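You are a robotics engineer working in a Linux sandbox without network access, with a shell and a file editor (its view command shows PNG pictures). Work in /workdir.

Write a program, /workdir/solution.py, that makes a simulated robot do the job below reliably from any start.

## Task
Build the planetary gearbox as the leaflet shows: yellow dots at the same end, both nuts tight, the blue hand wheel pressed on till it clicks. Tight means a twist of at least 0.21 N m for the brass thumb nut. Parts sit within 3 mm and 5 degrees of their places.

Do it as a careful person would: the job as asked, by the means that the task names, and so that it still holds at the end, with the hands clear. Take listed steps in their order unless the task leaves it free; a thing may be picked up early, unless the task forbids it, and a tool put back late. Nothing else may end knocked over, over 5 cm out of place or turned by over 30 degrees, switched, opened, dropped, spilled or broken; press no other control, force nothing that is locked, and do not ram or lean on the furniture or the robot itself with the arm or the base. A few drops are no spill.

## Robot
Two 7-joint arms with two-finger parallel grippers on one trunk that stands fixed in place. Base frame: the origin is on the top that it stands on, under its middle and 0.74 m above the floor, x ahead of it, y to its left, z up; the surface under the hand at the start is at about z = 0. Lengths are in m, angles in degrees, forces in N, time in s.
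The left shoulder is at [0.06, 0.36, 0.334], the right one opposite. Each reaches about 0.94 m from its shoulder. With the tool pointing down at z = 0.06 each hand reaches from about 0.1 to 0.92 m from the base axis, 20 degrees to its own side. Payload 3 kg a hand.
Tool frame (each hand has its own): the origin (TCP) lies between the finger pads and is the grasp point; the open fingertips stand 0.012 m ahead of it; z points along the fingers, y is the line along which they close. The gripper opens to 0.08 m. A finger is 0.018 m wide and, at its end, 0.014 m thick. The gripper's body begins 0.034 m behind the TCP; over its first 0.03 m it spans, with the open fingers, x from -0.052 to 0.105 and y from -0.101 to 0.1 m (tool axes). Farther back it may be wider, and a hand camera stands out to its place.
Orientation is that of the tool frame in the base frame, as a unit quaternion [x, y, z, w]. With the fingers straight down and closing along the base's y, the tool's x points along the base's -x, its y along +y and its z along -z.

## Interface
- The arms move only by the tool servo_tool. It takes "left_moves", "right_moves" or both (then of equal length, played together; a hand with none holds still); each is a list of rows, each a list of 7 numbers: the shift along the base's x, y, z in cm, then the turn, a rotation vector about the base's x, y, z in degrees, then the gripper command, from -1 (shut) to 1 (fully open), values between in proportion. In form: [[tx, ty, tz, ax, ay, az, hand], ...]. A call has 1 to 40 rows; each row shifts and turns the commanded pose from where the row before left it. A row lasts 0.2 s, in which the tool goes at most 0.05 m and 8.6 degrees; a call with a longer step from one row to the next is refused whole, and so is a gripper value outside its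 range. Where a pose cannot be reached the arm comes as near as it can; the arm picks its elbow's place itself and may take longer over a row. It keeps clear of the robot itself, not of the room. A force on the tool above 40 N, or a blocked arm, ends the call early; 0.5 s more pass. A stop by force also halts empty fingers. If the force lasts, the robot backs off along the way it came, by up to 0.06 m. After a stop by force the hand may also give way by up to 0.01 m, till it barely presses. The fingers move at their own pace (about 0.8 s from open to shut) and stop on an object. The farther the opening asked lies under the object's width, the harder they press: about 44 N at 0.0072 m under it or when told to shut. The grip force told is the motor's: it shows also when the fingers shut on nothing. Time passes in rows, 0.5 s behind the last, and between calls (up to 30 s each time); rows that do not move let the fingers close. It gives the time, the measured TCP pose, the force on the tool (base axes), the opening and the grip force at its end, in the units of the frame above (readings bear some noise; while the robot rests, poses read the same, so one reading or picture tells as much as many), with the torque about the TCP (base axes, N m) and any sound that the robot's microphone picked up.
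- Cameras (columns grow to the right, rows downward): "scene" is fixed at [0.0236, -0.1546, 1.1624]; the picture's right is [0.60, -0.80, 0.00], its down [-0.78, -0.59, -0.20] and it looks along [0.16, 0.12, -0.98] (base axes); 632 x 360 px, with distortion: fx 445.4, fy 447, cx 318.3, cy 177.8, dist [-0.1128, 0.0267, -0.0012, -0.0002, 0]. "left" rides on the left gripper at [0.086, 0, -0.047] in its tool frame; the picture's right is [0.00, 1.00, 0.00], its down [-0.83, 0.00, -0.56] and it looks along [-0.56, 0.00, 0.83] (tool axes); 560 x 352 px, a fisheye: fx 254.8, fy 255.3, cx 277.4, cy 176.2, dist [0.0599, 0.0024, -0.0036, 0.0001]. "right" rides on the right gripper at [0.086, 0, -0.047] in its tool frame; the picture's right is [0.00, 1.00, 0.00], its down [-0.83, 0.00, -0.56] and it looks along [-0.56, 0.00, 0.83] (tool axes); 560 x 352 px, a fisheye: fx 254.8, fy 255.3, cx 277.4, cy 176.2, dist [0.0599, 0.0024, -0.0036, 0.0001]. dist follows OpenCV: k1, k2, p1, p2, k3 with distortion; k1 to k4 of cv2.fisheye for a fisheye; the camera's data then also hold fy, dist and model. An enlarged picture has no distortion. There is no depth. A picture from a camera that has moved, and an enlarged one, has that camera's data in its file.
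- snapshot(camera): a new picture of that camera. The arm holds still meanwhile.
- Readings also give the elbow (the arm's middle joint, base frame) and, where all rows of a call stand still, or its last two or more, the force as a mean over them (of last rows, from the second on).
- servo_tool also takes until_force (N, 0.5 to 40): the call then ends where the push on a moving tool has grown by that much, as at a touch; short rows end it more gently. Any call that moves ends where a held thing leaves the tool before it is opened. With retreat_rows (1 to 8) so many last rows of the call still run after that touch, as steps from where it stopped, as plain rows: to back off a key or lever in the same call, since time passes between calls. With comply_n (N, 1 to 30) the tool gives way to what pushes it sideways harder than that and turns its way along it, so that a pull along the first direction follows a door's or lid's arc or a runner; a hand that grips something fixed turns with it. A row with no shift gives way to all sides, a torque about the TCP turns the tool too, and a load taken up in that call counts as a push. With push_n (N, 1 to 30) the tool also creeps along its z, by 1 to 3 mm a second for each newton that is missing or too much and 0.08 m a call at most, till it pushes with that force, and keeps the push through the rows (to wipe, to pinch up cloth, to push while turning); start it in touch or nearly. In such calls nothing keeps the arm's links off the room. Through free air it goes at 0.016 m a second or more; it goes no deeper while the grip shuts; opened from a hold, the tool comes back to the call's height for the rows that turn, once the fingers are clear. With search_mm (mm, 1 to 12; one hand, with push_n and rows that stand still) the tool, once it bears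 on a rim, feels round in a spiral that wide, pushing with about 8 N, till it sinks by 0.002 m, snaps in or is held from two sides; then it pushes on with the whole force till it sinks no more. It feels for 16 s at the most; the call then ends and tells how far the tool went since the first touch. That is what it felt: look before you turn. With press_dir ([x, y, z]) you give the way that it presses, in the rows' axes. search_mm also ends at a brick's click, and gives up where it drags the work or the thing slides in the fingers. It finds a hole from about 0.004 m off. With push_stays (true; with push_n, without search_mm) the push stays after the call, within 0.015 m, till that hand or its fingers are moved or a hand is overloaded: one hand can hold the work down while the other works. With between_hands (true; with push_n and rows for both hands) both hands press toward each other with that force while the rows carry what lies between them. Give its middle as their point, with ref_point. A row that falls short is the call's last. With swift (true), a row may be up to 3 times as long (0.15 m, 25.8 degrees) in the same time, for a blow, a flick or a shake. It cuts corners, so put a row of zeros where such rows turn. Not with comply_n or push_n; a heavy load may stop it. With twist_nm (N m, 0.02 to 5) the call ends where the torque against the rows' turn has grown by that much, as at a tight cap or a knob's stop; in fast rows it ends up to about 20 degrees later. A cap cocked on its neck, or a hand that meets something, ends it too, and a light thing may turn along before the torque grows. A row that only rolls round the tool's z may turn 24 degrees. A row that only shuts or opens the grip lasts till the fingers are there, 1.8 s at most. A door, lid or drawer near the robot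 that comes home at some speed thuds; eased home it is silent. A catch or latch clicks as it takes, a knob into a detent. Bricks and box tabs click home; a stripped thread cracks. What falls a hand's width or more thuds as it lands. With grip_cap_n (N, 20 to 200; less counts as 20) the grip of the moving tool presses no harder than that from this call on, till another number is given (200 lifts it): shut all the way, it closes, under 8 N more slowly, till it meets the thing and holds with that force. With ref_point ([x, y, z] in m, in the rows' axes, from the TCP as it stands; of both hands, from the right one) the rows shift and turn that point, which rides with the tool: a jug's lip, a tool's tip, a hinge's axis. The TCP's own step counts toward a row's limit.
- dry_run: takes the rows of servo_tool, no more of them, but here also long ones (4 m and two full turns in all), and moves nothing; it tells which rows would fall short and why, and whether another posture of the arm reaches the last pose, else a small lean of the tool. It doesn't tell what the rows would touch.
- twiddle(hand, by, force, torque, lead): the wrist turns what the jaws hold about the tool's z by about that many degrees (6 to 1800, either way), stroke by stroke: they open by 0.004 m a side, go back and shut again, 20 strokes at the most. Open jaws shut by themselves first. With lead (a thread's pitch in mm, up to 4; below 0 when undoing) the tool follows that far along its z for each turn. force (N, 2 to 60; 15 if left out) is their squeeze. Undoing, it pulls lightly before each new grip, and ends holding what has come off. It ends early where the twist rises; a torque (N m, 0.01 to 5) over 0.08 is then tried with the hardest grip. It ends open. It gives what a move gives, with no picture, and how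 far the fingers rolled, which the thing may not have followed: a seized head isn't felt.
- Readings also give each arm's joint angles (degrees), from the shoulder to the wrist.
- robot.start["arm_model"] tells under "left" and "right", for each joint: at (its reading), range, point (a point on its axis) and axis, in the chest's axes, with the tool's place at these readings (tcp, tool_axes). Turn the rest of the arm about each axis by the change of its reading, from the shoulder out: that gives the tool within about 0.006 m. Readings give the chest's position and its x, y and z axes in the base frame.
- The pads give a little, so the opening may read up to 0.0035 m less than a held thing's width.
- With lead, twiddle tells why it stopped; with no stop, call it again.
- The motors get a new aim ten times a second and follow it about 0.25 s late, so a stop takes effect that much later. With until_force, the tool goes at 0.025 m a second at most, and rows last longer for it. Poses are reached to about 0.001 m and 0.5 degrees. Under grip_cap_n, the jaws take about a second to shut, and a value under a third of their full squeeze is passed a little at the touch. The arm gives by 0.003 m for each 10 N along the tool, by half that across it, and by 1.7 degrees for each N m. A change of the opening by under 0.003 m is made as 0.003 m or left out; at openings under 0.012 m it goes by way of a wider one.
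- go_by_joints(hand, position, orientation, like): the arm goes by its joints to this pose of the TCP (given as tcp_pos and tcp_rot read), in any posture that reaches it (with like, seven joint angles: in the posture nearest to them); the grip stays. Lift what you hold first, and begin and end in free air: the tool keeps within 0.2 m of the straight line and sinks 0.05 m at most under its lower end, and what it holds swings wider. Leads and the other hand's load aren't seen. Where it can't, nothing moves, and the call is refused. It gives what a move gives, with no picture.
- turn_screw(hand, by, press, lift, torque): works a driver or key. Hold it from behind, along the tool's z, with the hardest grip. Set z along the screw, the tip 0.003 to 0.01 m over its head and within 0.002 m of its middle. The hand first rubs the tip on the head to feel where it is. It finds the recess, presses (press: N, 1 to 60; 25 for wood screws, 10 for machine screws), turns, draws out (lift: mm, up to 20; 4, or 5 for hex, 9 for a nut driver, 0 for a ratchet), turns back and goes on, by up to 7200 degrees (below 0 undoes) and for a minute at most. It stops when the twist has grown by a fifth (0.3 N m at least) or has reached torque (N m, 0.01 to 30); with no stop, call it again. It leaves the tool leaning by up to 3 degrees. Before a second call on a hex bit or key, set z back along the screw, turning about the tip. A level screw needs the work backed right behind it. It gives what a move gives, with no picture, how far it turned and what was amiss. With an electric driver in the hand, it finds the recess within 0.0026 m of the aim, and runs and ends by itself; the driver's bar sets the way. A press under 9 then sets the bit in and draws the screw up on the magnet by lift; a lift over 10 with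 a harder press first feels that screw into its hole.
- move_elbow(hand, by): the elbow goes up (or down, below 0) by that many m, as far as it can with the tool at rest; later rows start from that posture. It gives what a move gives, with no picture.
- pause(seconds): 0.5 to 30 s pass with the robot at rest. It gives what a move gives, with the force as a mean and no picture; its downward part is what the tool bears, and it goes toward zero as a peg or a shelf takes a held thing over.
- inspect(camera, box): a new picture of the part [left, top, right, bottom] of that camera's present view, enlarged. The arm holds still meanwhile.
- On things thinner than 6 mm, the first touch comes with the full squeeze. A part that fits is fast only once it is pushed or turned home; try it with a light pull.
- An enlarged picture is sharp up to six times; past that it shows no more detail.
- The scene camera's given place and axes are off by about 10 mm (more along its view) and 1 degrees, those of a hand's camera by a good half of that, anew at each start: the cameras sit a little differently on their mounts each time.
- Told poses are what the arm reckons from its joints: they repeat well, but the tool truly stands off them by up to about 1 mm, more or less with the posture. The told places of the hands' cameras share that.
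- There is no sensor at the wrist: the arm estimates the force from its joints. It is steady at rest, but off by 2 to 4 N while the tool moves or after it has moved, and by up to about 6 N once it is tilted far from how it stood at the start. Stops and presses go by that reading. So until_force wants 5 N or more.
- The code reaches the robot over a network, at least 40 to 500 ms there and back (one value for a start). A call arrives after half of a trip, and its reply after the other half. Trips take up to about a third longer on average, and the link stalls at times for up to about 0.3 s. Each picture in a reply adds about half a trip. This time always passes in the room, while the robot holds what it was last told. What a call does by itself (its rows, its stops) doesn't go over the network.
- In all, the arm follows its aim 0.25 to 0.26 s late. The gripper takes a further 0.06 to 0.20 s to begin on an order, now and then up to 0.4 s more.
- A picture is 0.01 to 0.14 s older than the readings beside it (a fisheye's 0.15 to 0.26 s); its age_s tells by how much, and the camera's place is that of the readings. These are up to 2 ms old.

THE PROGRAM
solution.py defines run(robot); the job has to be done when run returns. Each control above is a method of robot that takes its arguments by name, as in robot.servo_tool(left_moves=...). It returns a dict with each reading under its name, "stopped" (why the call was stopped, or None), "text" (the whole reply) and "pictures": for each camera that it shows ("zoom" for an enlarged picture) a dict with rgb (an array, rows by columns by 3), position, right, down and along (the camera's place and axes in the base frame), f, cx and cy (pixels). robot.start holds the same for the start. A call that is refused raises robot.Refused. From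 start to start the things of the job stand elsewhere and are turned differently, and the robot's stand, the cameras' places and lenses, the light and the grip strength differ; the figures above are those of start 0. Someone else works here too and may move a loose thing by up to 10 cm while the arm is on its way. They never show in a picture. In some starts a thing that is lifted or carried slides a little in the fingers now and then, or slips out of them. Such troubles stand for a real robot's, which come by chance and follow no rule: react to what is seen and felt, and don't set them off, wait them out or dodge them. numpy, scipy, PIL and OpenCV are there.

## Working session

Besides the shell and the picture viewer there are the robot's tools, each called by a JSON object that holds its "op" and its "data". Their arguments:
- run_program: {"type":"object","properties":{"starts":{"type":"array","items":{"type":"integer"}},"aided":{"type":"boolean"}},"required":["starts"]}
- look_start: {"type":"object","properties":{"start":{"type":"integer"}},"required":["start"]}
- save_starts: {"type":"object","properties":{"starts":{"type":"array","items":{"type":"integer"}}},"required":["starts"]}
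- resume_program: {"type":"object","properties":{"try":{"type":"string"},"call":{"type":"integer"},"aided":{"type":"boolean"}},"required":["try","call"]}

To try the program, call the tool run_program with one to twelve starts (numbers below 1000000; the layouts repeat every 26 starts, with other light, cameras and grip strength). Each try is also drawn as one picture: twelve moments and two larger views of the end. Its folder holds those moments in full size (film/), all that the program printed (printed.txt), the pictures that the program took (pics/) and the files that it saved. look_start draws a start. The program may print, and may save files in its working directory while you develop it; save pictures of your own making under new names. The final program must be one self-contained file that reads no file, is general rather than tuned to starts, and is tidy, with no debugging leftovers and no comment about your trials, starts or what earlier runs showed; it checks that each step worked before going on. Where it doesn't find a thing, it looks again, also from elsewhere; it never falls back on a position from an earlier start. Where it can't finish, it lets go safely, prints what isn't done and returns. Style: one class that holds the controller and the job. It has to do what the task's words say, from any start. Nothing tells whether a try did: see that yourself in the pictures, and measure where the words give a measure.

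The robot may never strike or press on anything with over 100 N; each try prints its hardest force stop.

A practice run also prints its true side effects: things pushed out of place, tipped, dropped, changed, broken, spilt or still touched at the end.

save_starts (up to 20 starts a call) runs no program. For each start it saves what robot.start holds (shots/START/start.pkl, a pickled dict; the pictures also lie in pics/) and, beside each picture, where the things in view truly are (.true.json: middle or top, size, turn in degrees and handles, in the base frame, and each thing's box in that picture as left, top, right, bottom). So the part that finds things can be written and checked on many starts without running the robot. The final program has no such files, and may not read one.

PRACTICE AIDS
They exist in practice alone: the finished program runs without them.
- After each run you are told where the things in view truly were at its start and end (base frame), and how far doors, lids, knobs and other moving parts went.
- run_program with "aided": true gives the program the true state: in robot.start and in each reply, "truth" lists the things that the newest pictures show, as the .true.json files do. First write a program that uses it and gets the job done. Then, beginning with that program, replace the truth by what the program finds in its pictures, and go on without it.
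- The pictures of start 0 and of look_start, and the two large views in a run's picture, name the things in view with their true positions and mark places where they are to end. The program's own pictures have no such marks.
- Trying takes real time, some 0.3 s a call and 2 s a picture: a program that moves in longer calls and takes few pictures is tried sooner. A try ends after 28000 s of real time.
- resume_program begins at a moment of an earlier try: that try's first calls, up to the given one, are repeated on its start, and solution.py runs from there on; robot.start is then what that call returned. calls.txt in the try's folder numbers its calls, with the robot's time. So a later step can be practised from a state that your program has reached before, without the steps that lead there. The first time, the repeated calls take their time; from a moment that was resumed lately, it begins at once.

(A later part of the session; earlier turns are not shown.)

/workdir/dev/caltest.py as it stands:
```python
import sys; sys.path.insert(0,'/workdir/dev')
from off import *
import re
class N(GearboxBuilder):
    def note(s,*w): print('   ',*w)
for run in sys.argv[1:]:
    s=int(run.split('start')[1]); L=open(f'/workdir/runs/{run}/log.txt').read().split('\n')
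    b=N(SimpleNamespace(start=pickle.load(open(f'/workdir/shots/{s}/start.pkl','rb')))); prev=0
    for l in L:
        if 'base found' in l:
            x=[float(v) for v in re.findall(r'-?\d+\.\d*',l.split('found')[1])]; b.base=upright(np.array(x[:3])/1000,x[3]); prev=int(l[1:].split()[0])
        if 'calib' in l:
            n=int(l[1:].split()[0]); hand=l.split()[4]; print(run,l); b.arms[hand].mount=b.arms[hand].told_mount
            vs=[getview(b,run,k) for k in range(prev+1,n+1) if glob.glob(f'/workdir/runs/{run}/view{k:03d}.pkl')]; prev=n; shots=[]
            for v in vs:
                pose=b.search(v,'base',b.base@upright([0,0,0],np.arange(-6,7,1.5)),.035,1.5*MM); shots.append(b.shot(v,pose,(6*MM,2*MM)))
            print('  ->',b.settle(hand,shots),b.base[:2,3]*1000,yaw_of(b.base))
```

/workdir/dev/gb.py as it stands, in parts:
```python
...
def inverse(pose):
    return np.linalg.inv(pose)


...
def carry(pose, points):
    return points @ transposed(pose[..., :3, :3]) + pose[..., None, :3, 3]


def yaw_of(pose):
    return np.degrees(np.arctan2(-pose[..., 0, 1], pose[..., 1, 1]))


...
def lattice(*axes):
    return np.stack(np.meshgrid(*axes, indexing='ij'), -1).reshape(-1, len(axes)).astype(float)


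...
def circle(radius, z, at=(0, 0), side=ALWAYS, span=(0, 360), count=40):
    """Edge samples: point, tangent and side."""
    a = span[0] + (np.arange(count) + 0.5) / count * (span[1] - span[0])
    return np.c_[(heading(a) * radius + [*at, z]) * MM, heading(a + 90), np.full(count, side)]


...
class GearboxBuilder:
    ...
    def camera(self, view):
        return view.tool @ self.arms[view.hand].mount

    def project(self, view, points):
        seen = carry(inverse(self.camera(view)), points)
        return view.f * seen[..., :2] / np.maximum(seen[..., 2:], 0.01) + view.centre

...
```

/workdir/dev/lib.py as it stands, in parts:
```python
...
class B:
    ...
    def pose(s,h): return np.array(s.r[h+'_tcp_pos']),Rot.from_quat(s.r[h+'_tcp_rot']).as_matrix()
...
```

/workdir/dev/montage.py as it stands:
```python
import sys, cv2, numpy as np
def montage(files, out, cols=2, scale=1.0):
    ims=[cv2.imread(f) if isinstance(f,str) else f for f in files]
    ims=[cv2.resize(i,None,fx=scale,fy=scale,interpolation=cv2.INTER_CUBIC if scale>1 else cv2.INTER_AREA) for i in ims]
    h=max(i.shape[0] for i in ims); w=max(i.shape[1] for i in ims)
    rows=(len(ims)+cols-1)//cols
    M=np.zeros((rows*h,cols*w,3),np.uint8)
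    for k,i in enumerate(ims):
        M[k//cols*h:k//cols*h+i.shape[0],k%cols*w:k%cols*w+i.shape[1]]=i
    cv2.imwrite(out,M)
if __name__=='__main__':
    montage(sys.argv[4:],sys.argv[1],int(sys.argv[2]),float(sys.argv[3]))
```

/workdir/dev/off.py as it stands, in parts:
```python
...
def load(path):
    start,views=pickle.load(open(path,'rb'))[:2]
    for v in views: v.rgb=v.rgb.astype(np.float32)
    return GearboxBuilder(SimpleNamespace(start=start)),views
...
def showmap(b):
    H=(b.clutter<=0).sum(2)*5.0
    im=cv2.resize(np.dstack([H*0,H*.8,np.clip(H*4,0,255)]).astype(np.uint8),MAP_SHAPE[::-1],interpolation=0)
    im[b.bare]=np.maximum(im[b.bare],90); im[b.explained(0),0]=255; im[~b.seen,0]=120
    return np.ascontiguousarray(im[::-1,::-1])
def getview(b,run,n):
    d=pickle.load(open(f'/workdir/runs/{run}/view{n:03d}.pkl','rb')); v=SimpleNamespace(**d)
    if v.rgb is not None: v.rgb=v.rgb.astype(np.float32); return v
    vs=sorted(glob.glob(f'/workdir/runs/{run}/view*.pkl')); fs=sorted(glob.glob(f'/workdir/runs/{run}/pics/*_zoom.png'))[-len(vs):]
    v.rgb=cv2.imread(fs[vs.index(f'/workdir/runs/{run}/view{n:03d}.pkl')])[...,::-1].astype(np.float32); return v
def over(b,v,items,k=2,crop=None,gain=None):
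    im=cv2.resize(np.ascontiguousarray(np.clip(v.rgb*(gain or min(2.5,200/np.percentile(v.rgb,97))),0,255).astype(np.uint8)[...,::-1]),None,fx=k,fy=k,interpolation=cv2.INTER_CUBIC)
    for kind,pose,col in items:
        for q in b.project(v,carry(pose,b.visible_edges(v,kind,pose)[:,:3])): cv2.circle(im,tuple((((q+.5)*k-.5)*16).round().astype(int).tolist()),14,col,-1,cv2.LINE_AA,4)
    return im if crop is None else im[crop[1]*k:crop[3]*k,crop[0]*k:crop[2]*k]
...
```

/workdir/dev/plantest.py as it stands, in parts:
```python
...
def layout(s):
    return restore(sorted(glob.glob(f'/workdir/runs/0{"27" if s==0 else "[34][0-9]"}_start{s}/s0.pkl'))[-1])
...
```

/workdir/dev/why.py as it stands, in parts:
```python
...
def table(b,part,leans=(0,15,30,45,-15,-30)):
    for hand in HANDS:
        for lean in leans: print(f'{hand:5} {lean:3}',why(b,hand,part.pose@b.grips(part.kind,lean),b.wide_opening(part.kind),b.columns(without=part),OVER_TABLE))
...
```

```bash
cd /workdir
ls runs/039_start1 | grep -vE "^(fit|view|s[0-9]+\.pkl)"; grep -hE "twists|swing|stroke|screwing" runs/039_start1/log.txt | cut -c1-230 | head -50; cat dev/p1.txt | tail -4
```

```text
calls.txt
film
film.png
log.txt
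pics
printed.txt
solution.py
[414 682s 885r] screwing left 0.63 [ 56.  20.   7. 123.  -4.  37.   1.]
[424 698s 916r] swing -180.0 84.0 2304.0
[425 702s 948r] stroke 126 [  32.   28.   32.  122.  -24.   36. -112.] [  0.44  -0.36   7.7    0.2   -0.47 126.28] [1.1, -0.2, -0.3] [-0.17, 0.18, 0.22] 26.7
[434 715s 988r] twists -0.03 [0.02 0.09 0.12]
[449 782s 1335r] stroke 2205 [  28.   30.   35.  122.  -30.   36. -127.] [ -0.96  -0.06   1.8   -0.38   0.25 145.09] [-1.3, -0.6, -0.3] [0.04, 0.15, 0.12] 26.7
[475 818s 1514r] twists 0.02 [ 0.01 -0.06  0.02  0.14  0.14  0.07  0.    0.19  0.36  0.06  0.02 -0.09  0.01  0.37  0.17  0.1   0.01 -0.13  0.24  0.2 ]
[478 827s 1549r] stroke 2471 [ 69.  25.  -5. 123.   4.  32.  77.] [  0.14  -0.86   0.1    0.17   0.04 -81.88] [-0.2, -0.3, 1.3] [0.29, 0.41, 0.14] 27.1
[504 862s 1740r] twists 0.18 [ 0.15 -0.   -0.1   0.14  0.18  0.13 -0.01 -0.16 -0.01  0.13 -0.   -0.13 -0.22  0.05 -0.04 -0.11 -0.05 -0.34 -0.21 -0.01]
[505 863s 1748r] stroke 2635 [ 39.  28.  24. 122. -20.  34. -68.] [ 1.44  0.44  0.6  -0.21  0.13 79.18] [-0.3, 0.8, 2.8] [-0.05, 0.41, -0.1] 27.1
[531 899s 1895r] twists 0.03 [ 0.14  0.18  0.07  0.19  0.14  0.18  0.01 -0.08  0.12  0.26  0.19  0.07 -0.02 -0.02  0.14  0.13  0.08  0.01  0.14  0.37]
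[558 939s 2024r] twists 0.03 [ 0.25  0.26  0.1  -0.    0.17  0.07 -0.01  0.05  0.06  0.07  0.1   0.14  0.05 -0.05  0.28  0.31  0.19  0.21 -0.    0.27]
[585 980s 2200r] twists 0.06 [ 0.09  0.03  0.07 -0.1   0.13  0.17  0.07  0.02 -0.05  0.15  0.04 -0.07 -0.04 -0.04  0.29  0.24  0.16 -0.02 -0.04  0.26]
[612 1020s 2316r] twists 0.02 [ 0.19  0.2   0.09  0.    0.28  0.25  0.21  0.    0.07  0.24  0.21  0.12  0.21  0.05  0.27  0.23  0.17  0.   -0.16  0.11]
[615 1023s 2323r] screwing left 0.5 [ 56.  20.   8. 123.  -4.  37.   1.]
[623 1033s 2334r] swing -180.0 84.0 0.0
[624 1034s 2339r] stroke 10 [ 52.  26.  11. 123.  -9.  32.  -7.] [-0.12  0.62 -1.8   0.16  0.03  9.6 ] [-0.9, 0.3, 0.0] [0.03, 0.3, 0.06] 26.9
[650 1070s 2465r] twists -0.05 [ 0.24  0.11  0.07 -0.02  0.17  0.27  0.11  0.02  0.06  0.21  0.14  0.17  0.16  0.12  0.3   0.16  0.18  0.08  0.03  0.2 ]
[651 1071s 2471r] stroke 167 [ 40.  27.  24. 123. -19.  34. -64.] [-0.22 -0.88  1.8  -0.14 -0.21 73.6 ] [0.0, 0.0, -0.1] [-0.17, 0.12, 0.04] 26.9
[669 1097s 2542r] twists -0.06 [0.15 0.2  0.2  0.06 0.09 0.27 0.26 0.26 0.21 0.31 0.32] [-0.09, 0.01, 0.06]
[692 1126s 2585r] screwing left 0.6 [ 73.   2. -10. 149.   1.  29.  -5.]
[700 1136s 2600r] swing -172.0 92.0 2304.0
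[701 1141s 2618r] stroke 172 [  39.    9.   22.  149.   -9.   23. -171.] [  0.09  -0.37   7.5    0.14  -0.1  172.23] [-0.8, -2.0, 2.3] [-0.12, 0.21, 0.16] 26.7
[711 1184s 2737r] stroke 1307 [ 59.   9.   3. 149.  -2.  22.  11.] [ -0.01  -0.37   4.5   -0.25   0.03 -13.63] [0.7, 0.2, -0.2] [-0.11, 0.14, 0.16] 26.7
[720 1196s 2762r] twists 0.08 [-0.05 -0.08 -0.13]
[721 1199s 2773r] stroke 1493 [ 43.  10.  19. 149.  -8.  22. -93.] [-0.31 -0.17  2.5   0.07  0.11 94.06] [1.5, -0.6, -1.0] [0.18, 0.5, 0.1] 27.1
[730 1213s 2799r] twists -0.03 [0.06 0.02 0.04]
[735 1232s 2854r] stroke 2196 [ 43.  10.  19. 149.  -9.  22. -81.] [-0.61  0.03  2.   -0.03  0.17 82.57] [1.4, 0.1, -0.8] [0.0, 0.4, 0.22] 26.9
[756 1262s 2962r] twists -0.06 [0.16 0.18 0.14 0.3  0.21 0.19 0.03 0.03 0.3  0.23 0.31 0.27 0.14 0.31] [0.17, 0.17, 0.22]
13 l4 l1 l3 l3/15 l1 l4 l4 l4 r3/15 r2 r4/15 r3 l2 l4/15 l2 l2 l1 (screw l0 room 22) l5/15 (screw l0 room 22) l1
14 l3 l2 r3 l5/15 l2/15 l4 l4 l2 r4 r4/15 r5/15 r3 l2 r6/15 l4 l3 l2 (screw l0 room 22) l4/15 (screw l0 room 22) l1
15 l4 l2 l2 l5/15 l1 r5/15 r12/55D l5/15 l3/15 r4/15 l3/15 r3/15 r12/45D l14/55D l5/15 l2 l2 (screw l0 room 22) r7/30 (screw l0 room 22) l1
16 l3 l2 r3 l3/15 l1 l3 l4 l2 r3 r2 r5/15 r3 r1 l3/15 l2 l1 l2 (screw l0 room 22) r12/45D (screw l0 room 22) l1
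```

```bash
cd /workdir; grep -hE "twists|swing|stroke|screwing" runs/039_start9/log.txt | cut -c1-230 | head -30; for r in runs/03[0-9]_start*; do n=$(grep -c twists $r/log.txt 2>/dev/null); [ "$n" != "0" ] && echo $r $n; done
```

```text
[471 802s 1051r] screwing right 1.33 [-22.  33.  92. 154. -54.  42. -75.]
[483 823s 1082r] swing -160.0 104.0 2304.0
[484 826s 1094r] stroke 160 [ 13.   6.  62. 158. -16.  20.  59.] [ -0.26  -0.25   7.3   -0.13  -0.34 160.29] [1.1, 1.3, 1.1] [-0.18, 0.02, -0.22] 26.4
[494 867s 1280r] stroke 1398 [ -4.  18.  74. 155. -44.  26.  -7.] [ 0.04 -1.65  4.2   0.12  0.01 75.76] [0.0, -3.2, 3.6] [0.01, -0.19, -0.16] 26.4
[503 881s 1333r] twists -0.23 [-0.08 -0.05  0.1 ]
[508 902s 1464r] stroke 2172 [ 14.   9.  60. 157. -24.  20.  45.] [ -0.06  -0.65  -0.1    0.     0.   140.68] [1.4, -0.2, -0.5] [-0.06, -0.31, -0.23] 26.7
[533 938s 1655r] twists -0.25 [ 0.14  0.34  0.1   0.01 -0.19 -0.07  0.2   0.17  0.15  0.05  0.01  0.12  0.31  0.19  0.26  0.08  0.33  0.36] [-0.09, -0.3, -0.23]
[556 970s 1721r] screwing right 0.47 [  50.    5.   13.  145.   -2.   30. -127.]
[564 980s 1734r] swing -212.0 52.0 2304.0
[565 982s 1743r] stroke 80 [ 61.  11.   2. 145.  -1.  24. -48.] [-0.18 -0.79  8.6  -0.14  0.11 79.91] [0.0, 0.6, 2.0] [0.03, -0.36, -0.1] 26.4
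[574 996s 1780r] twists -0.18 [ 0.    0.01 -0.08]
[585 1040s 1902r] stroke 1535 [ 59.  11.   4. 145.  -2.  23. -46.] [ 0.12 -0.69  3.5  -0.01  0.12 81.5 ] [1.0, -0.7, 0.0] [-0.29, -0.09, -0.15] 27.0
[594 1054s 1935r] twists -0.02 [-0.04 -0.17 -0.19]
[595 1056s 1943r] stroke 1615 [ 49.  12.  14. 145.  -6.  24. -97.] [-0.18  0.01  3.1  -0.09 -0.24 27.46] [-0.8, -0.6, 1.9] [-0.06, -0.26, 0.06] 26.4
[604 1069s 1973r] twists -0.26 [-0.07 -0.03  0.06]
[605 1072s 1986r] stroke 1759 [ 56.  12.   7. 145.  -3.  23. -34.] [ 0.12 -0.39  2.7  -0.11 -0.14 92.61] [-0.7, -2.1, 0.0] [-0.08, -0.04, -0.18] 27.0
[614 1085s 2011r] twists -0.24 [0.05 0.13 0.01]
[617 1097s 2044r] stroke 2160 [ 52.  12.  10. 145.  -5.  23. -41.] [ 0.02 -0.49  1.6   0.    0.   84.2 ] [-0.1, 0.0, -0.2] [-0.25, -0.5, -0.19] 26.4
[633 1120s 2136r] twists -0.27 [-0.07  0.05  0.06  0.06 -0.08  0.21  0.37  0.29  0.29] [-0.12, -0.13, -0.17]
runs/034_start0 2
runs/037_start0 13
runs/038_start2 27
runs/039_start1 12
runs/039_start4 1
runs/039_start6 2
runs/039_start9 7
```

```bash
cd /workdir; sed -n 452,458p runs/039_start1/calls.txt | cut -c1-400; grep -h -A12 -i "nut" shots/0/pics/*scene*.true.json | head -30 | tr -d '\n ' | cut -c1-600; echo; grep -hE "twists" runs/037_start0/log.txt runs/038_start2/log.txt runs/039_start4/log.txt runs/039_start6/log.txt | cut -c1-200 | head -45
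```

```text
452 787.6 s servo_tool
453 789.0 s servo_tool
454 790.3 s servo_tool
455 791.6 s servo_tool
456 793.0 s servo_tool
457 794.3 s servo_tool
458 795.6 s servo_tool

[601 890s 319r] twists -0.05 [0.1]
[602 892s 326r] twists -0.05 [0.1  0.16]
[603 893s 333r] twists -0.05 [0.1  0.16 0.13]
[604 894s 339r] twists -0.05 [0.1  0.16 0.13 0.21]
[605 895s 346r] twists -0.05 [0.1  0.16 0.13 0.21 0.24]
[606 896s 354r] twists -0.05 [0.1  0.16 0.13 0.21 0.24 0.04]
[607 897s 362r] twists -0.05 [0.1  0.16 0.13 0.21 0.24 0.04 0.16]
[608 898s 368r] twists -0.05 [ 0.1   0.16  0.13  0.21  0.24  0.04  0.16 -0.15]
[615 907s 394r] twists -0.06 [-0.]
[616 908s 401r] twists -0.06 [-0.    0.03]
[617 909s 407r] twists -0.06 [-0.    0.03  0.09]
[618 910s 415r] twists -0.06 [-0.    0.03  0.09  0.42]
[619 912s 423r] twists -0.06 [-0.    0.03  0.09  0.42  0.43]
[519 1208s 2498r] twists 0.21 [ 0.34  0.09  0.2   0.06 -0.09  0.13  0.02 -0.01 -0.22 -0.21  0.19  0.16  0.15 -0.1  -0.24 -0.07 -0.1  -0.02 -0.08 -0.23]
[545 1252s 2686r] twists 0.2 [ 0.22  0.18  0.1   0.08 -0.08  0.05  0.13  0.11 -0.01 -0.17  0.01  0.13  0.13  0.06 -0.19 -0.15  0.16  0.11  0.04 -0.07]
[571 1295s 2824r] twists 0.15 [ 0.13  0.33  0.18  0.14 -0.05  0.11  0.31  0.08  0.07 -0.04 -0.1   0.21  0.12 -0.01  0.03 -0.17  0.19  0.04 -0.06 -0.16]
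[597 1339s 2956r] twists 0.32 [-0.07  0.08  0.17  0.02 -0.04 -0.14  0.29  0.06  0.06 -0.1  -0.27 -0.04 -0.02  0.1  -0.18 -0.28  0.13 -0.15 -0.3  -0.21]
[623 1384s 3187r] twists 0.22 [-0.06  0.13  0.21  0.12  0.03 -0.03  0.23  0.07 -0.02 -0.07 -0.19  0.08  0.02  0.02 -0.02 -0.19 -0.06  0.14  0.04 -0.12]
[649 1428s 3387r] twists 0.18 [ 0.04  0.16  0.28  0.13  0.05  0.07  0.29  0.21  0.22  0.06 -0.02  0.12  0.12  0.17  0.25 -0.05  0.08  0.31  0.26  0.07]
[675 1474s 3605r] twists 0.22 [-0.06  0.14  0.24  0.08  0.1   0.03  0.06  0.22  0.19  0.07 -0.09 -0.13  0.16 -0.06  0.03 -0.16 -0.16 -0.06 -0.07  0.07]
[701 1519s 3765r] twists 0.27 [ 0.07 -0.01  0.23  0.14 -0.06  0.04 -0.24 -0.    0.09 -0.01 -0.06 -0.19  0.22  0.09 -0.01 -0.14 -0.11  0.14  0.05 -0.18]
[727 1563s 3946r] twists 0.18 [ 0.06  0.03  0.34  0.17 -0.02  0.06 -0.11  0.15  0.16  0.11  0.07 -0.04  0.27  0.08  0.   -0.02 -0.22  0.23  0.12 -0.04]
[753 1609s 4133r] twists 0.07 [ 0.17  0.07  0.34  0.28  0.13  0.03  0.02  0.38  0.21  0.04 -0.01 -0.03  0.03  0.16  0.24  0.23 -0.04  0.21  0.19  0.23]
[773 1643s 4245r] twists 0.17 [ 0.17 -0.02  0.28  0.11  0.1  -0.04]
[786 1664s 4329r] twists 0.14 [ 0.04 -0.01  0.37  0.23  0.17  0.01 -0.11]
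[795 1679s 4377r] twists 0.24 [-0.08 -0.15  0.12]
[804 1708s 4465r] twists 0.18 [ 0.09 -0.07  0.16]
[815 1742s 4556r] twists 0.25 [ 0.04 -0.06  0.07]
[824 1756s 4592r] twists 0.21 [-0.01 -0.08  0.08]
[836 1775s 4653r] twists 0.11 [ 0.19 -0.02  0.32  0.36  0.29] [0.48, -0.12, 0.24]
[874 1866s 4827r] twists 0.01 [-0.06  0.04 -0.09]
[884 1883s 4874r] twists -0.0 [ 0.19 -0.06  0.12 -0.15]
[893 1900s 4922r] twists -0.02 [-0.02 -0.07 -0.08]
[902 1920s 4962r] twists 0.03 [0.01 0.06 0.04]
[916 1968s 5065r] twists -0.12 [ 0.22  0.2   0.3   0.06 -0.08 -0.07]
[925 1984s 5101r] twists -0.1 [-0.01  0.12  0.06]
[934 2000s 5140r] twists 0.07 [-0.03 -0.07  0.06]
[947 2053s 5310r] twists -0.04 [ 0.08  0.06 -0.04]
[956 2080s 5402r] twists -0.02 [-0.02  0.13  0.1 ]
[972 2115s 5515r] twists -0.06 [0.07 0.09 0.24 0.31 0.23 0.28 0.33 0.29 0.44] [0.1, 0.29, 0.13]
[557 863s 1548r] twists -0.13 [0.16 0.08 0.1  0.21 0.24 0.3  0.48] [-0.17, -0.04, 0.06]
[506 812s 1381r] twists 0.09 [-0.05  0.18  0.19  0.24  0.2   0.36  0.23  0.06 -0.02 -0.05  0.27  0.22  0.17 -0.11 -0.08  0.15  0.3   0.16  0.08 -0.09]
[521 832s 1472r] twists -0.06 [0.44 0.28 0.22 0.15 0.05 0.6  0.28] [0.19, 0.15, 0.22]
```

```bash
cd /workdir; cat dev/why.py; tail -2 dev/p1.txt; (OMP_NUM_THREADS=1 nohup python3 dev/plantest.py 17 18 19 21 22 23 24 > dev/p2.txt 2>&1 &); cat > /tmp/v8.py <<'E'
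import sys; sys.path.insert(0,'/workdir/dev')
from plantest import *
b=layout(8); im=showmap(b); im=cv2.resize(im,None,fx=2,fy=2,interpolation=0); cv2.imwrite('/tmp/m.png',im)
print(b.wall_y,b.wall_x,[(p.kind[:8],(p.pose[:2,3]*1000).round().astype(int).tolist()) for p in b.loose])
E
OMP_NUM_THREADS=1 python3 /tmp/v8.py
```

```text
import sys; sys.path.insert(0,'/workdir/dev')
from off import *
def why(b,hand,tools,opening,columns,rise):
    parts,room=b.hand_gap(hand,tools,opening,columns,PARKED)
    room=np.minimum(room,b.hand_gap(hand,raised(tools,rise),opening,columns,PARKED)[1]); out=''
    for k,t in enumerate(tools):
        if parts[k]<=.0012: out+='p'; continue
        if room[k]<=.003: out+='r'; continue
        c='.'
        for p in (t,raised(t,rise)):
            q=b.solutions(hand,p)
            if not len(q): c='i'; break
            u=b.usable(hand,q)
            if not u.any(): c='u' if ((q[:,5]<140)&(q[:,3]>32)).any() else 'U'; break
            if b.arm_gap(hand,q[u],PARKED).max()<=.008: c='a'; break
        if c=='.' : c='#' if b.posture(hand,[raised(t,rise),t],PARKED) else 'c'
        out+=c
    return out
def table(b,part,leans=(0,15,30,45,-15,-30)):
    for hand in HANDS:
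        for lean in leans: print(f'{hand:5} {lean:3}',why(b,hand,part.pose@b.grips(part.kind,lean),b.wide_opening(part.kind),b.columns(without=part),OVER_TABLE))
def seat(b,step,leans=(0,15,30,45,-15,-30)):
    for hand in HANDS:
        for lean in leans: print(f'{hand:5} {lean:3}',why(b,hand,raised(b.base@step.seat@b.grips(step.kind,lean),step.slide),b.slack_opening(step.kind),b.columns(),OVER_POSTS-step.seat[2,3]-step.slide))
16 l3 l2 r3 l3/15 l1 l3 l4 l2 r3 r2 r5/15 r3 r1 l3/15 l2 l1 l2 (screw l0 room 22) r12/45D (screw l0 room 22) l1
3 l5/15 l4/15 l4/15 r9D l2 l9/30[19s] l4 l4 l5/15 l7/15 r10/15D r7/30 l8/30 l9/30 l3 l4 l7/30 (screw l30 room 8) l2 (screw l0 room 21) l2
-0.825 0.7 [('bearing ', [440, -412]), ('lower ri', [420, 11]), ('pin brid', [444, -218]), ('upper ri', [441, -583]), ('spacer s', [70, -576]), ('spacer s', [283, -135]), ('spacer s', [179, -329]), ('spacer s', [259, -584]), ('thumb nu', [208, -587]), ('ball bea', [634, -489]), ('planet g', [315, 13]), ('sun gear', [164, -176]), ('planet g', [196, 98]), ('planet g', [332, -66]), ('planet g', [183, -40]), ('planet g', [103, -171]), ('planet g', [69, -114]), ('thumb nu', [238, -440]), ('hand whe', [198, -240])]
```

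View /tmp/m.png

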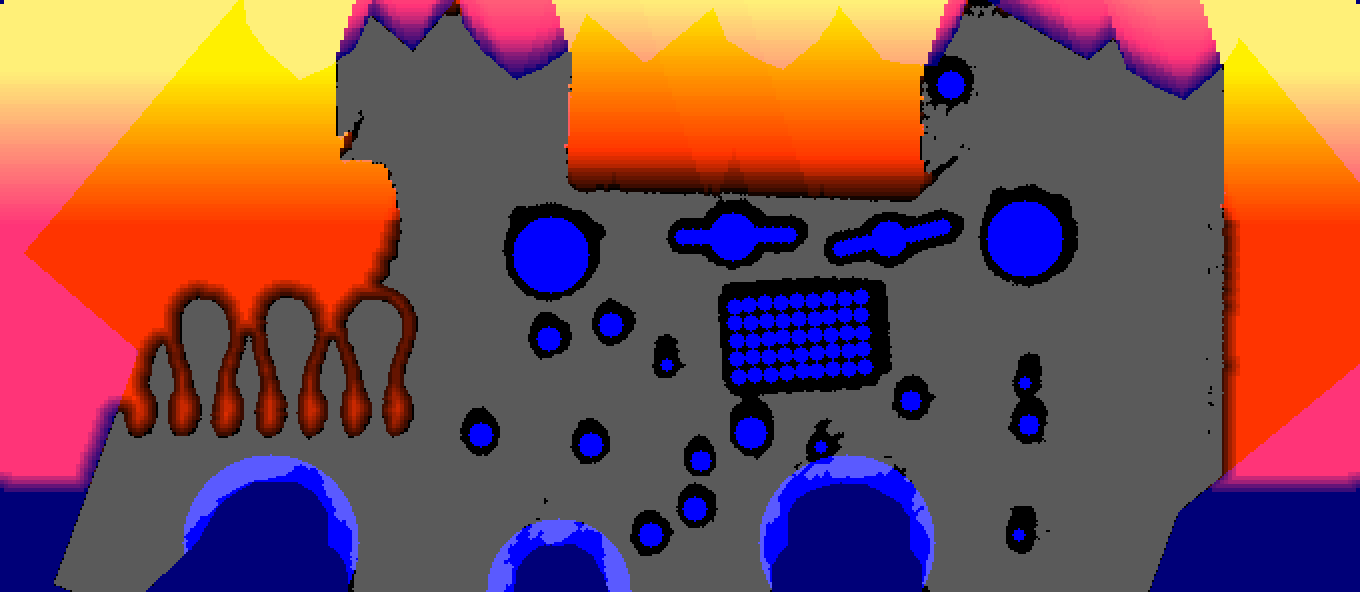

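```bash
cd /workdir; cat > /tmp/v8.py <<'E'
import sys; sys.path.insert(0,'/workdir/dev')
from plantest import *
from why import *
b=layout(8)
bear=[p for p in b.loose if p.kind=='ball bearing'][0]; sl=[p for p in b.loose if p.kind=='spacer sleeve' and abs(p.pose[0,3]-.179)<.003][0]
b.loose=[p for p in b.loose if p.kind in('ball bearing','thumb nut','hand wheel','bearing bridge') or p is sl]
print(b.base[:2,3],yaw_of(b.base))
table(b,bear,LEANS); print(); table(b,sl,LEANS+(60,-45))
E
OMP_NUM_THREADS=1 python3 /tmp/v8.py; ls runs/041_start8/pics | head -40 | tr '\n' ' '; grep -h -i -B2 -A8 leaflet shots/8/pics/*scene*.true.json | tr -d ' \n' | cut -c1-400
```

```text
[ 0.32 -0.3 ] -85.79801937710096
left    0 rrrrrrrrrrrrrrrrrrrrrrrrrrrrrrrrrrrr
left   15 rrrrrrrrrrrrrrrrrrrrrrrrrrrrrrrrrrrr
left  -15 rrrrrrrrrrrrrrrrrrrrrrrrrrrrrrrrrrrr
left   30 rrrrrrrrrrrrrrrrrrrrrrrrrrrrrrrrrrrr
left  -30 rrrrrrrrrrrrrrrrrrrrrrrrrrrrrrrrrrrr
left   45 rrrrrrrrrrrrrrrrrrrrrrrrrrrrrrrrrrrr
left   55 rrrrrrrrrrrrrrrrrrrrrrrrrrrrrrrrrrrr
right   0 rrrrrrrrrrrrrrrrrrrrrrrrrrrrrrrrrrrr
right  15 rrrrrrrrrrrrrrrrrrrrrrrrrrrrrrrrrrrr
right -15 rrrrrrrrrrrrrrrrrrrrrrrrrrrrrrrrrrrr
right  30 rrrrrrrrrrrrrrrrrrrrrrrrrrrrrrrrrrrr
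right -30 rrrrrrrrrrrrrrrrrrrrrrrrrrrrrrrrrrrr
right  45 rrrrrrrrrrrrrrrrrrrrrrrrrrrrrrrrrrrr
right  55 rrrrrrrrrrrrrrrrrrrrrrrrrrrrrrrrrrrr

left    0 rrrrrrrrrrrrrrrrrrrrrrrrrrrrrrrrrrrr
left   15 rrrrrrrrrrrrrrrrrrrrrrrrrrrrrrrrrrrr
left  -15 rrrrrrrrrrrrrrrrrrrrrrrrrrrrrrrrrrrr
left   30 rrrrrrrrrrrrrrrrrrrrrrrrrrrrrrrrrrrr
left  -30 rrrrrrrrrrrrrrrrrrrrprrrrrrrrrrrrrrr
left   45 rrrrrrrrrrrrrrrrrrrrrrrrrrrrrrrrrrrr
left   55 ##aaarppppprrrrrrrrrrrrrrrrrrrrrrrru
left   60 #aaaa#ppppprrrrrrrrrrrrrrrrrrrrrrrii
left  -45 pppppppppppppppppppppppppppppppppppp
right   0 rrrrrrrrrrrrrrrrrrrrrrrrrrrrrrrrrrrr
right  15 rrrrrrrrrrrrrrrrrrrrrrrrrrrrrrrrrrrr
right -15 rrrrrrrrrrrrrrrrrrrrrrrrrrrrrrrrrrrr
right  30 rrrrrrrrrrrrrrrrrrrrrrrrrrrrrrrrrrrr
right -30 rrrrrrrrrrrrrrrrrrrrprrrrrrrrrrrrrrr
right  45 rrrrrrrrrrrrrrrrrrrrrrrrrrrrrrrrrrrr
right  55 ##aa#rppppprrrrrrrrrrrrrrrrrrrrrrrra
right  60 #aaaa#ppppprrrrrrrrrrrrrrrrrrrrrrraa
right -45 pppppppppppppppppppppppppppppppppppp
000_left.json 000_left.png 000_right.json 000_right.png 000_scene.json 000_scene.png 006_zoom.json 006_zoom.png 010_zoom.json 010_zoom.png 014_zoom.json 014_zoom.png 018_zoom.json 018_zoom.png 023_zoom.json 023_zoom.png 027_zoom.json 027_zoom.png 030_zoom.json 030_zoom.png 034_zoom.json 034_zoom.png 037_zoom.json 037_zoom.png 041_zoom.json 041_zoom.png 045_zoom.json 045_zoom.png 048_zoom.json 048_zoom.png 053_zoom.json 053_zoom.png 057_zoom.json 057_zoom.png 063_zoom.json 063_zoom.png 067_zoom.json 067_zoom.png 071_zoom.json 071_zoom.png 
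```

```bash
cd /workdir; python3 dev/montage.py /tmp/m.png 3 0.9 runs/041_start8/pics/{000_scene,023_zoom,027_zoom,030_zoom,034_zoom,071_zoom}.png; cat shots/8/pics/000_scene.true.json | tr -d ' \n' | cut -c1-2500
```

```text
{"time_s":0.0,"things":[{"name":"gearboxbase","centre":[0.317,-0.301,0.049],"size":[0.18,0.11,0.098],"yaw":-86.0,"tilt":0,"foot_top_z":[0.0,0.099],"box":[298,111,366,182]},{"name":"sungear","centre":[0.163,-0.177,0.01],"size":[0.027,0.027,0.019],"yaw":70.0,"tilt":0,"foot_top_z":[0.0,0.019],"box":[346,207,357,217]},{"name":"planetgear","centre":[0.102,-0.172,0.01],"size":[0.033,0.033,0.019],"yaw":120.0,"tilt":0,"foot_top_z":[0.0,0.019],"box":[363,221,377,234]},{"name":"planetgear","centre":[0.069,-0.115,0.01],"size":[0.033,0.033,0.019],"yaw":169.0,"tilt":0,"foot_top_z":[0.0,0.019],"box":[361,246,376,259]},{"name":"planetgear","centre":[0.183,-0.04,0.01],"size":[0.033,0.033,0.019],"yaw":-20.0,"tilt":0,"foot_top_z":[0.0,0.019],"box":[306,241,319,255]},{"name":"planetgear","centre":[0.331,-0.066,0.01],"size":[0.033,0.033,0.019],"yaw":-94.0,"tilt":0,"foot_top_z":[0.0,0.019],"box":[266,200,280,213]},{"name":"planetgear","centre":[0.315,0.012,0.01],"size":[0.033,0.033,0.019],"yaw":-1.0,"tilt":0,"foot_top_z":[0.0,0.019],"box":[250,226,265,240]},{"name":"planetgear","centre":[0.196,0.098,0.01],"size":[0.033,0.033,0.019],"yaw":-28.0,"tilt":0,"foot_top_z":[0.0,0.019],"box":[264,281,278,296]},{"name":"lowerringgear","centre":[0.42,0.011,0.032],"size":[0.096,0.097,0.064],"yaw":-5.0,"tilt":0,"foot_top_z":[0.0,0.064],"box":[208,189,247,226]},{"name":"upperringgear","centre":[0.441,-0.582,0.027],"size":[0.096,0.097,0.053],"yaw":112.0,"tilt":0,"foot_top_z":[0.0,0.053],"box":[339,59,369,85]},{"name":"pinbridge","centre":[0.443,-0.222,0.013],"size":[0.155,0.063,0.026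],"yaw":-88.0,"tilt":0,"foot_top_z":[0.0,0.026],"box":[260,126,298,165]},{"name":"bearingbridge","centre":[0.44,-0.415,0.004],"size":[0.155,0.047,0.008],"yaw":-78.0,"tilt":0,"foot_top_z":[0.0,0.008],"box":[308,86,335,124]},{"name":"spacersleeve","centre":[0.282,-0.135,0.013],"size":[0.018,0.017,0.025],"yaw":9.0,"tilt":0,"foot_top_z":[0.0,0.025],"box":[301,191,308,202]},{"name":"spacersleeve","centre":[0.178,-0.328,0.013],"size":[0.018,0.017,0.025],"yaw":-95.0,"tilt":0,"foot_top_z":[0.0,0.025],"box":[376,162,384,173]},{"name":"spacersleeve","centre":[0.069,-0.576,0.013],"size":[0.018,0.017,0.025],"yaw":79.0,"tilt":0,"foot_top_z":[0.0,0.025]},{"name":"spacersleeve","centre":[0.259,-0.584,0.013],"size":[0.018,0.017,0.025],"yaw":136.0,"tilt":0,"foot_top_z":[0.0,0.025],"box":[399,93,407,103]}]}
```

View /tmp/m.png

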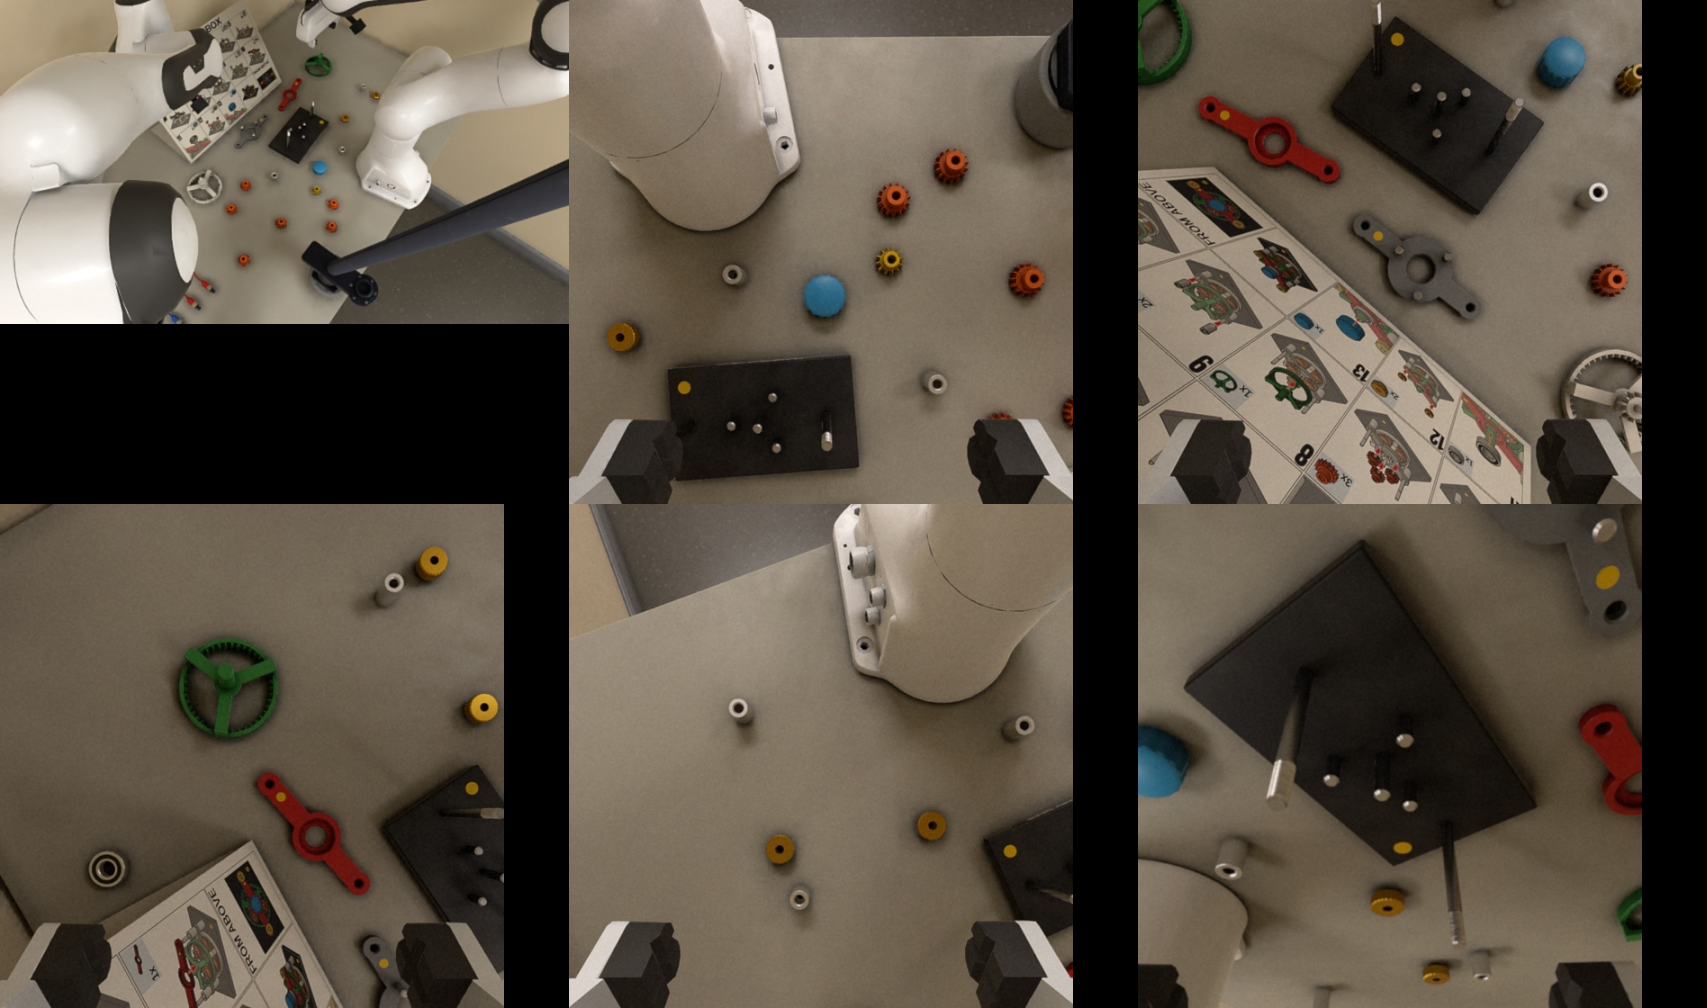

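```bash
cd /workdir; cat > /tmp/w.py <<'E'
import sys; sys.path.insert(0,'/workdir/dev')
from plantest import *
import gb
for s in [1,2,3,4,5,6,7,8,9,10,11,12,13,14,15,16,17,18,19,21,22,23,24]:
    f=sorted(glob.glob(f'/workdir/runs/0[34][0-9]_start{s}/s0.pkl'))[-1]; S=pickle.load(open(f,'rb'))['keys']
    n=S['bare'].sum(1); sn=S['seen'].sum(1)
    far=max(S['loose'],key=lambda p:p.pose[0,3])
    print(s,'wall_y',round(S['wall_y'],3),'bare/seen rows .70-.7375',[f'{a}/{b}' for a,b in zip(n[280::3],sn[280::3])],far.kind[:6],(far.pose[:2,3]*1000).round())
E
OMP_NUM_THREADS=1 python3 /tmp/w.py; cat dev/p2.txt
```

```text
1 wall_y -0.622 bare/seen rows .70-.7375 ['66/143', '42/95', '20/55', '9/30', '2/13', '0/8'] lower  [466. 224.]
2 wall_y -0.622 bare/seen rows .70-.7375 ['80/165', '55/117', '34/77', '12/40', '1/8', '0/0'] upper  [ 552. -407.]
3 wall_y -0.622 bare/seen rows .70-.7375 ['96/153', '70/115', '38/75', '1/41', '0/15', '0/6'] upper  [ 552. -392.]
4 wall_y -0.622 bare/seen rows .70-.7375 ['85/177', '63/128', '33/78', '5/45', '3/23', '0/10'] spacer [ 528. -412.]
5 wall_y -0.725 bare/seen rows .70-.7375 ['86/255', '60/212', '39/174', '4/136', '0/119', '0/102'] upper  [ 464. -498.]
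6 wall_y -0.522 bare/seen rows .70-.7375 ['99/214', '74/164', '50/120', '6/74', '1/52', '0/43'] lower  [468. 321.]
7 wall_y -0.522 bare/seen rows .70-.7375 ['74/158', '53/115', '33/76', '9/42', '0/22', '0/8'] lower  [495. 286.]
8 wall_y -0.825 bare/seen rows .70-.7375 ['71/143', '56/107', '41/77', '8/50', '8/29', '0/17'] ball b [ 634. -489.]
9 wall_y -0.525 bare/seen rows .70-.7375 ['101/184', '68/127', '37/84', '4/41', '0/19', '0/3'] upper  [ 511. -299.]
10 wall_y -0.522 bare/seen rows .70-.7375 ['71/161', '50/114', '30/78', '4/41', '0/23', '0/8'] lower  [474. 337.]
11 wall_y -0.722 bare/seen rows .70-.7375 ['112/256', '87/205', '62/159', '23/127', '12/102', '0/78'] upper  [ 458. -538.]
12 wall_y -0.725 bare/seen rows .70-.7375 ['96/269', '72/225', '47/188', '8/154', '1/122', '0/99'] spacer [ 523. -465.]
13 wall_y -0.622 bare/seen rows .70-.7375 ['86/170', '59/122', '34/85', '5/46', '0/13', '0/6'] spacer [ 493. -225.]
14 wall_y -0.622 bare/seen rows .70-.7375 ['63/143', '44/109', '24/73', '1/47', '0/29', '0/17'] spacer [ 601. -373.]
15 wall_y -0.725 bare/seen rows .70-.7375 ['88/264', '62/222', '43/181', '6/144', '0/119', '0/100'] upper  [ 454. -565.]
16 wall_y -0.622 bare/seen rows .70-.7375 ['51/144', '39/112', '10/77', '0/45', '0/23', '0/9'] spacer [ 439. -144.]
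17 wall_y -0.622 bare/seen rows .70-.7375 ['77/160', '53/111', '26/69', '6/37', '0/16', '0/2'] upper  [ 542. -431.]
18 wall_y -0.822 bare/seen rows .70-.7375 ['103/247', '65/177', '23/131', '8/96', '0/71', '0/45'] upper  [ 478. -710.]
19 wall_y -0.722 bare/seen rows .70-.7375 ['64/252', '46/208', '23/166', '8/121', '0/94', '0/78'] upper  [ 567. -487.]
21 wall_y -0.622 bare/seen rows .70-.7375 ['73/144', '48/107', '25/72', '3/47', '1/37', '0/24'] upper  [ 460. -476.]
22 wall_y -0.622 bare/seen rows .70-.7375 ['69/140', '47/102', '26/66', '8/33', '0/13', '0/0'] upper  [ 524. -405.]
23 wall_y -0.822 bare/seen rows .70-.7375 ['109/229', '81/176', '51/135', '8/88', '0/52', '0/40'] pin br [ 471. -200.]
24 wall_y -0.622 bare/seen rows .70-.7375 ['78/159', '52/107', '24/58', '0/25', '0/3', '0/0'] lower  [481. 209.]
17 l4/15 l3 r3 r4 l1 l3 l4 l2 r4/15 r3 l13/55D r2 l2 l6/15 l2 l2 l1 (screw l0 room 22) r3/15 (screw l0 room 22) l1
```

```bash
cd /workdir; cat > /tmp/w.py <<'E'
import sys; sys.path.insert(0,'/workdir/dev')
from plantest import *
b=layout(8); ims=[]
for n in sorted(int(f[-7:-4]) for f in glob.glob('/workdir/runs/041_start8/view*.pkl'))[:11]:
    v=getview(b,'041_start8',n)
    pts=lattice([.725],np.arange(-.8,.6,.02),[0]); px=b.project(v,pts); ok=((px>0)&(px<560)).all(1)&(carry(inverse(b.camera(v)),pts)[:,2]>.05)
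    print(n,v.hand,b.camera(v)[:3,3].round(3),ok.sum())
    if ok.sum()>3 or n==34:
        im=over(b,v,[],k=1)
        for x in (.70,.725,.75):
            for q in b.project(v,lattice([x],np.arange(-.84,.6,.02),[0])): cv2.circle(im,tuple(q.round().astype(int).tolist()),1,(0,0,255) if x==.725 else (255,0,0),-1)
        for y in (-.825,-.85,-.875):
            for q in b.project(v,lattice(np.arange(-.8,0,.03),[y],[-.74])): cv2.circle(im,tuple(q.round().astype(int).tolist()),1,(0,255,0),-1)
            for q in b.project(v,lattice(np.arange(0,.8,.02),[y],[0])): cv2.circle(im,tuple(q.round().astype(int).tolist()),1,(255,0,255),-1)
        cv2.putText(im,str(n),(4,22),0,.8,(255,255,255),2); ims.append(im)
montage(ims,'/tmp/m.png',3,1.0)
E
OMP_NUM_THREADS=1 python3 /tmp/w.py
```

```text
5 left [0.21 0.29 0.37] 0
8 left [0.49 0.28 0.37] 9
12 left [0.49 0.01 0.37] 9
15 left [0.21 0.02 0.37] 0
19 right [ 0.21 -0.24  0.37] 0
22 right [ 0.49 -0.21  0.37] 8
25 right [ 0.48 -0.47  0.37] 9
28 right [ 0.19 -0.54  0.37] 0
31 right [ 0.45 -0.71  0.37] 4
34 right [ 0.41 -0.22  0.25] 0
37 right [ 0.32 -0.3   0.27] 0
```

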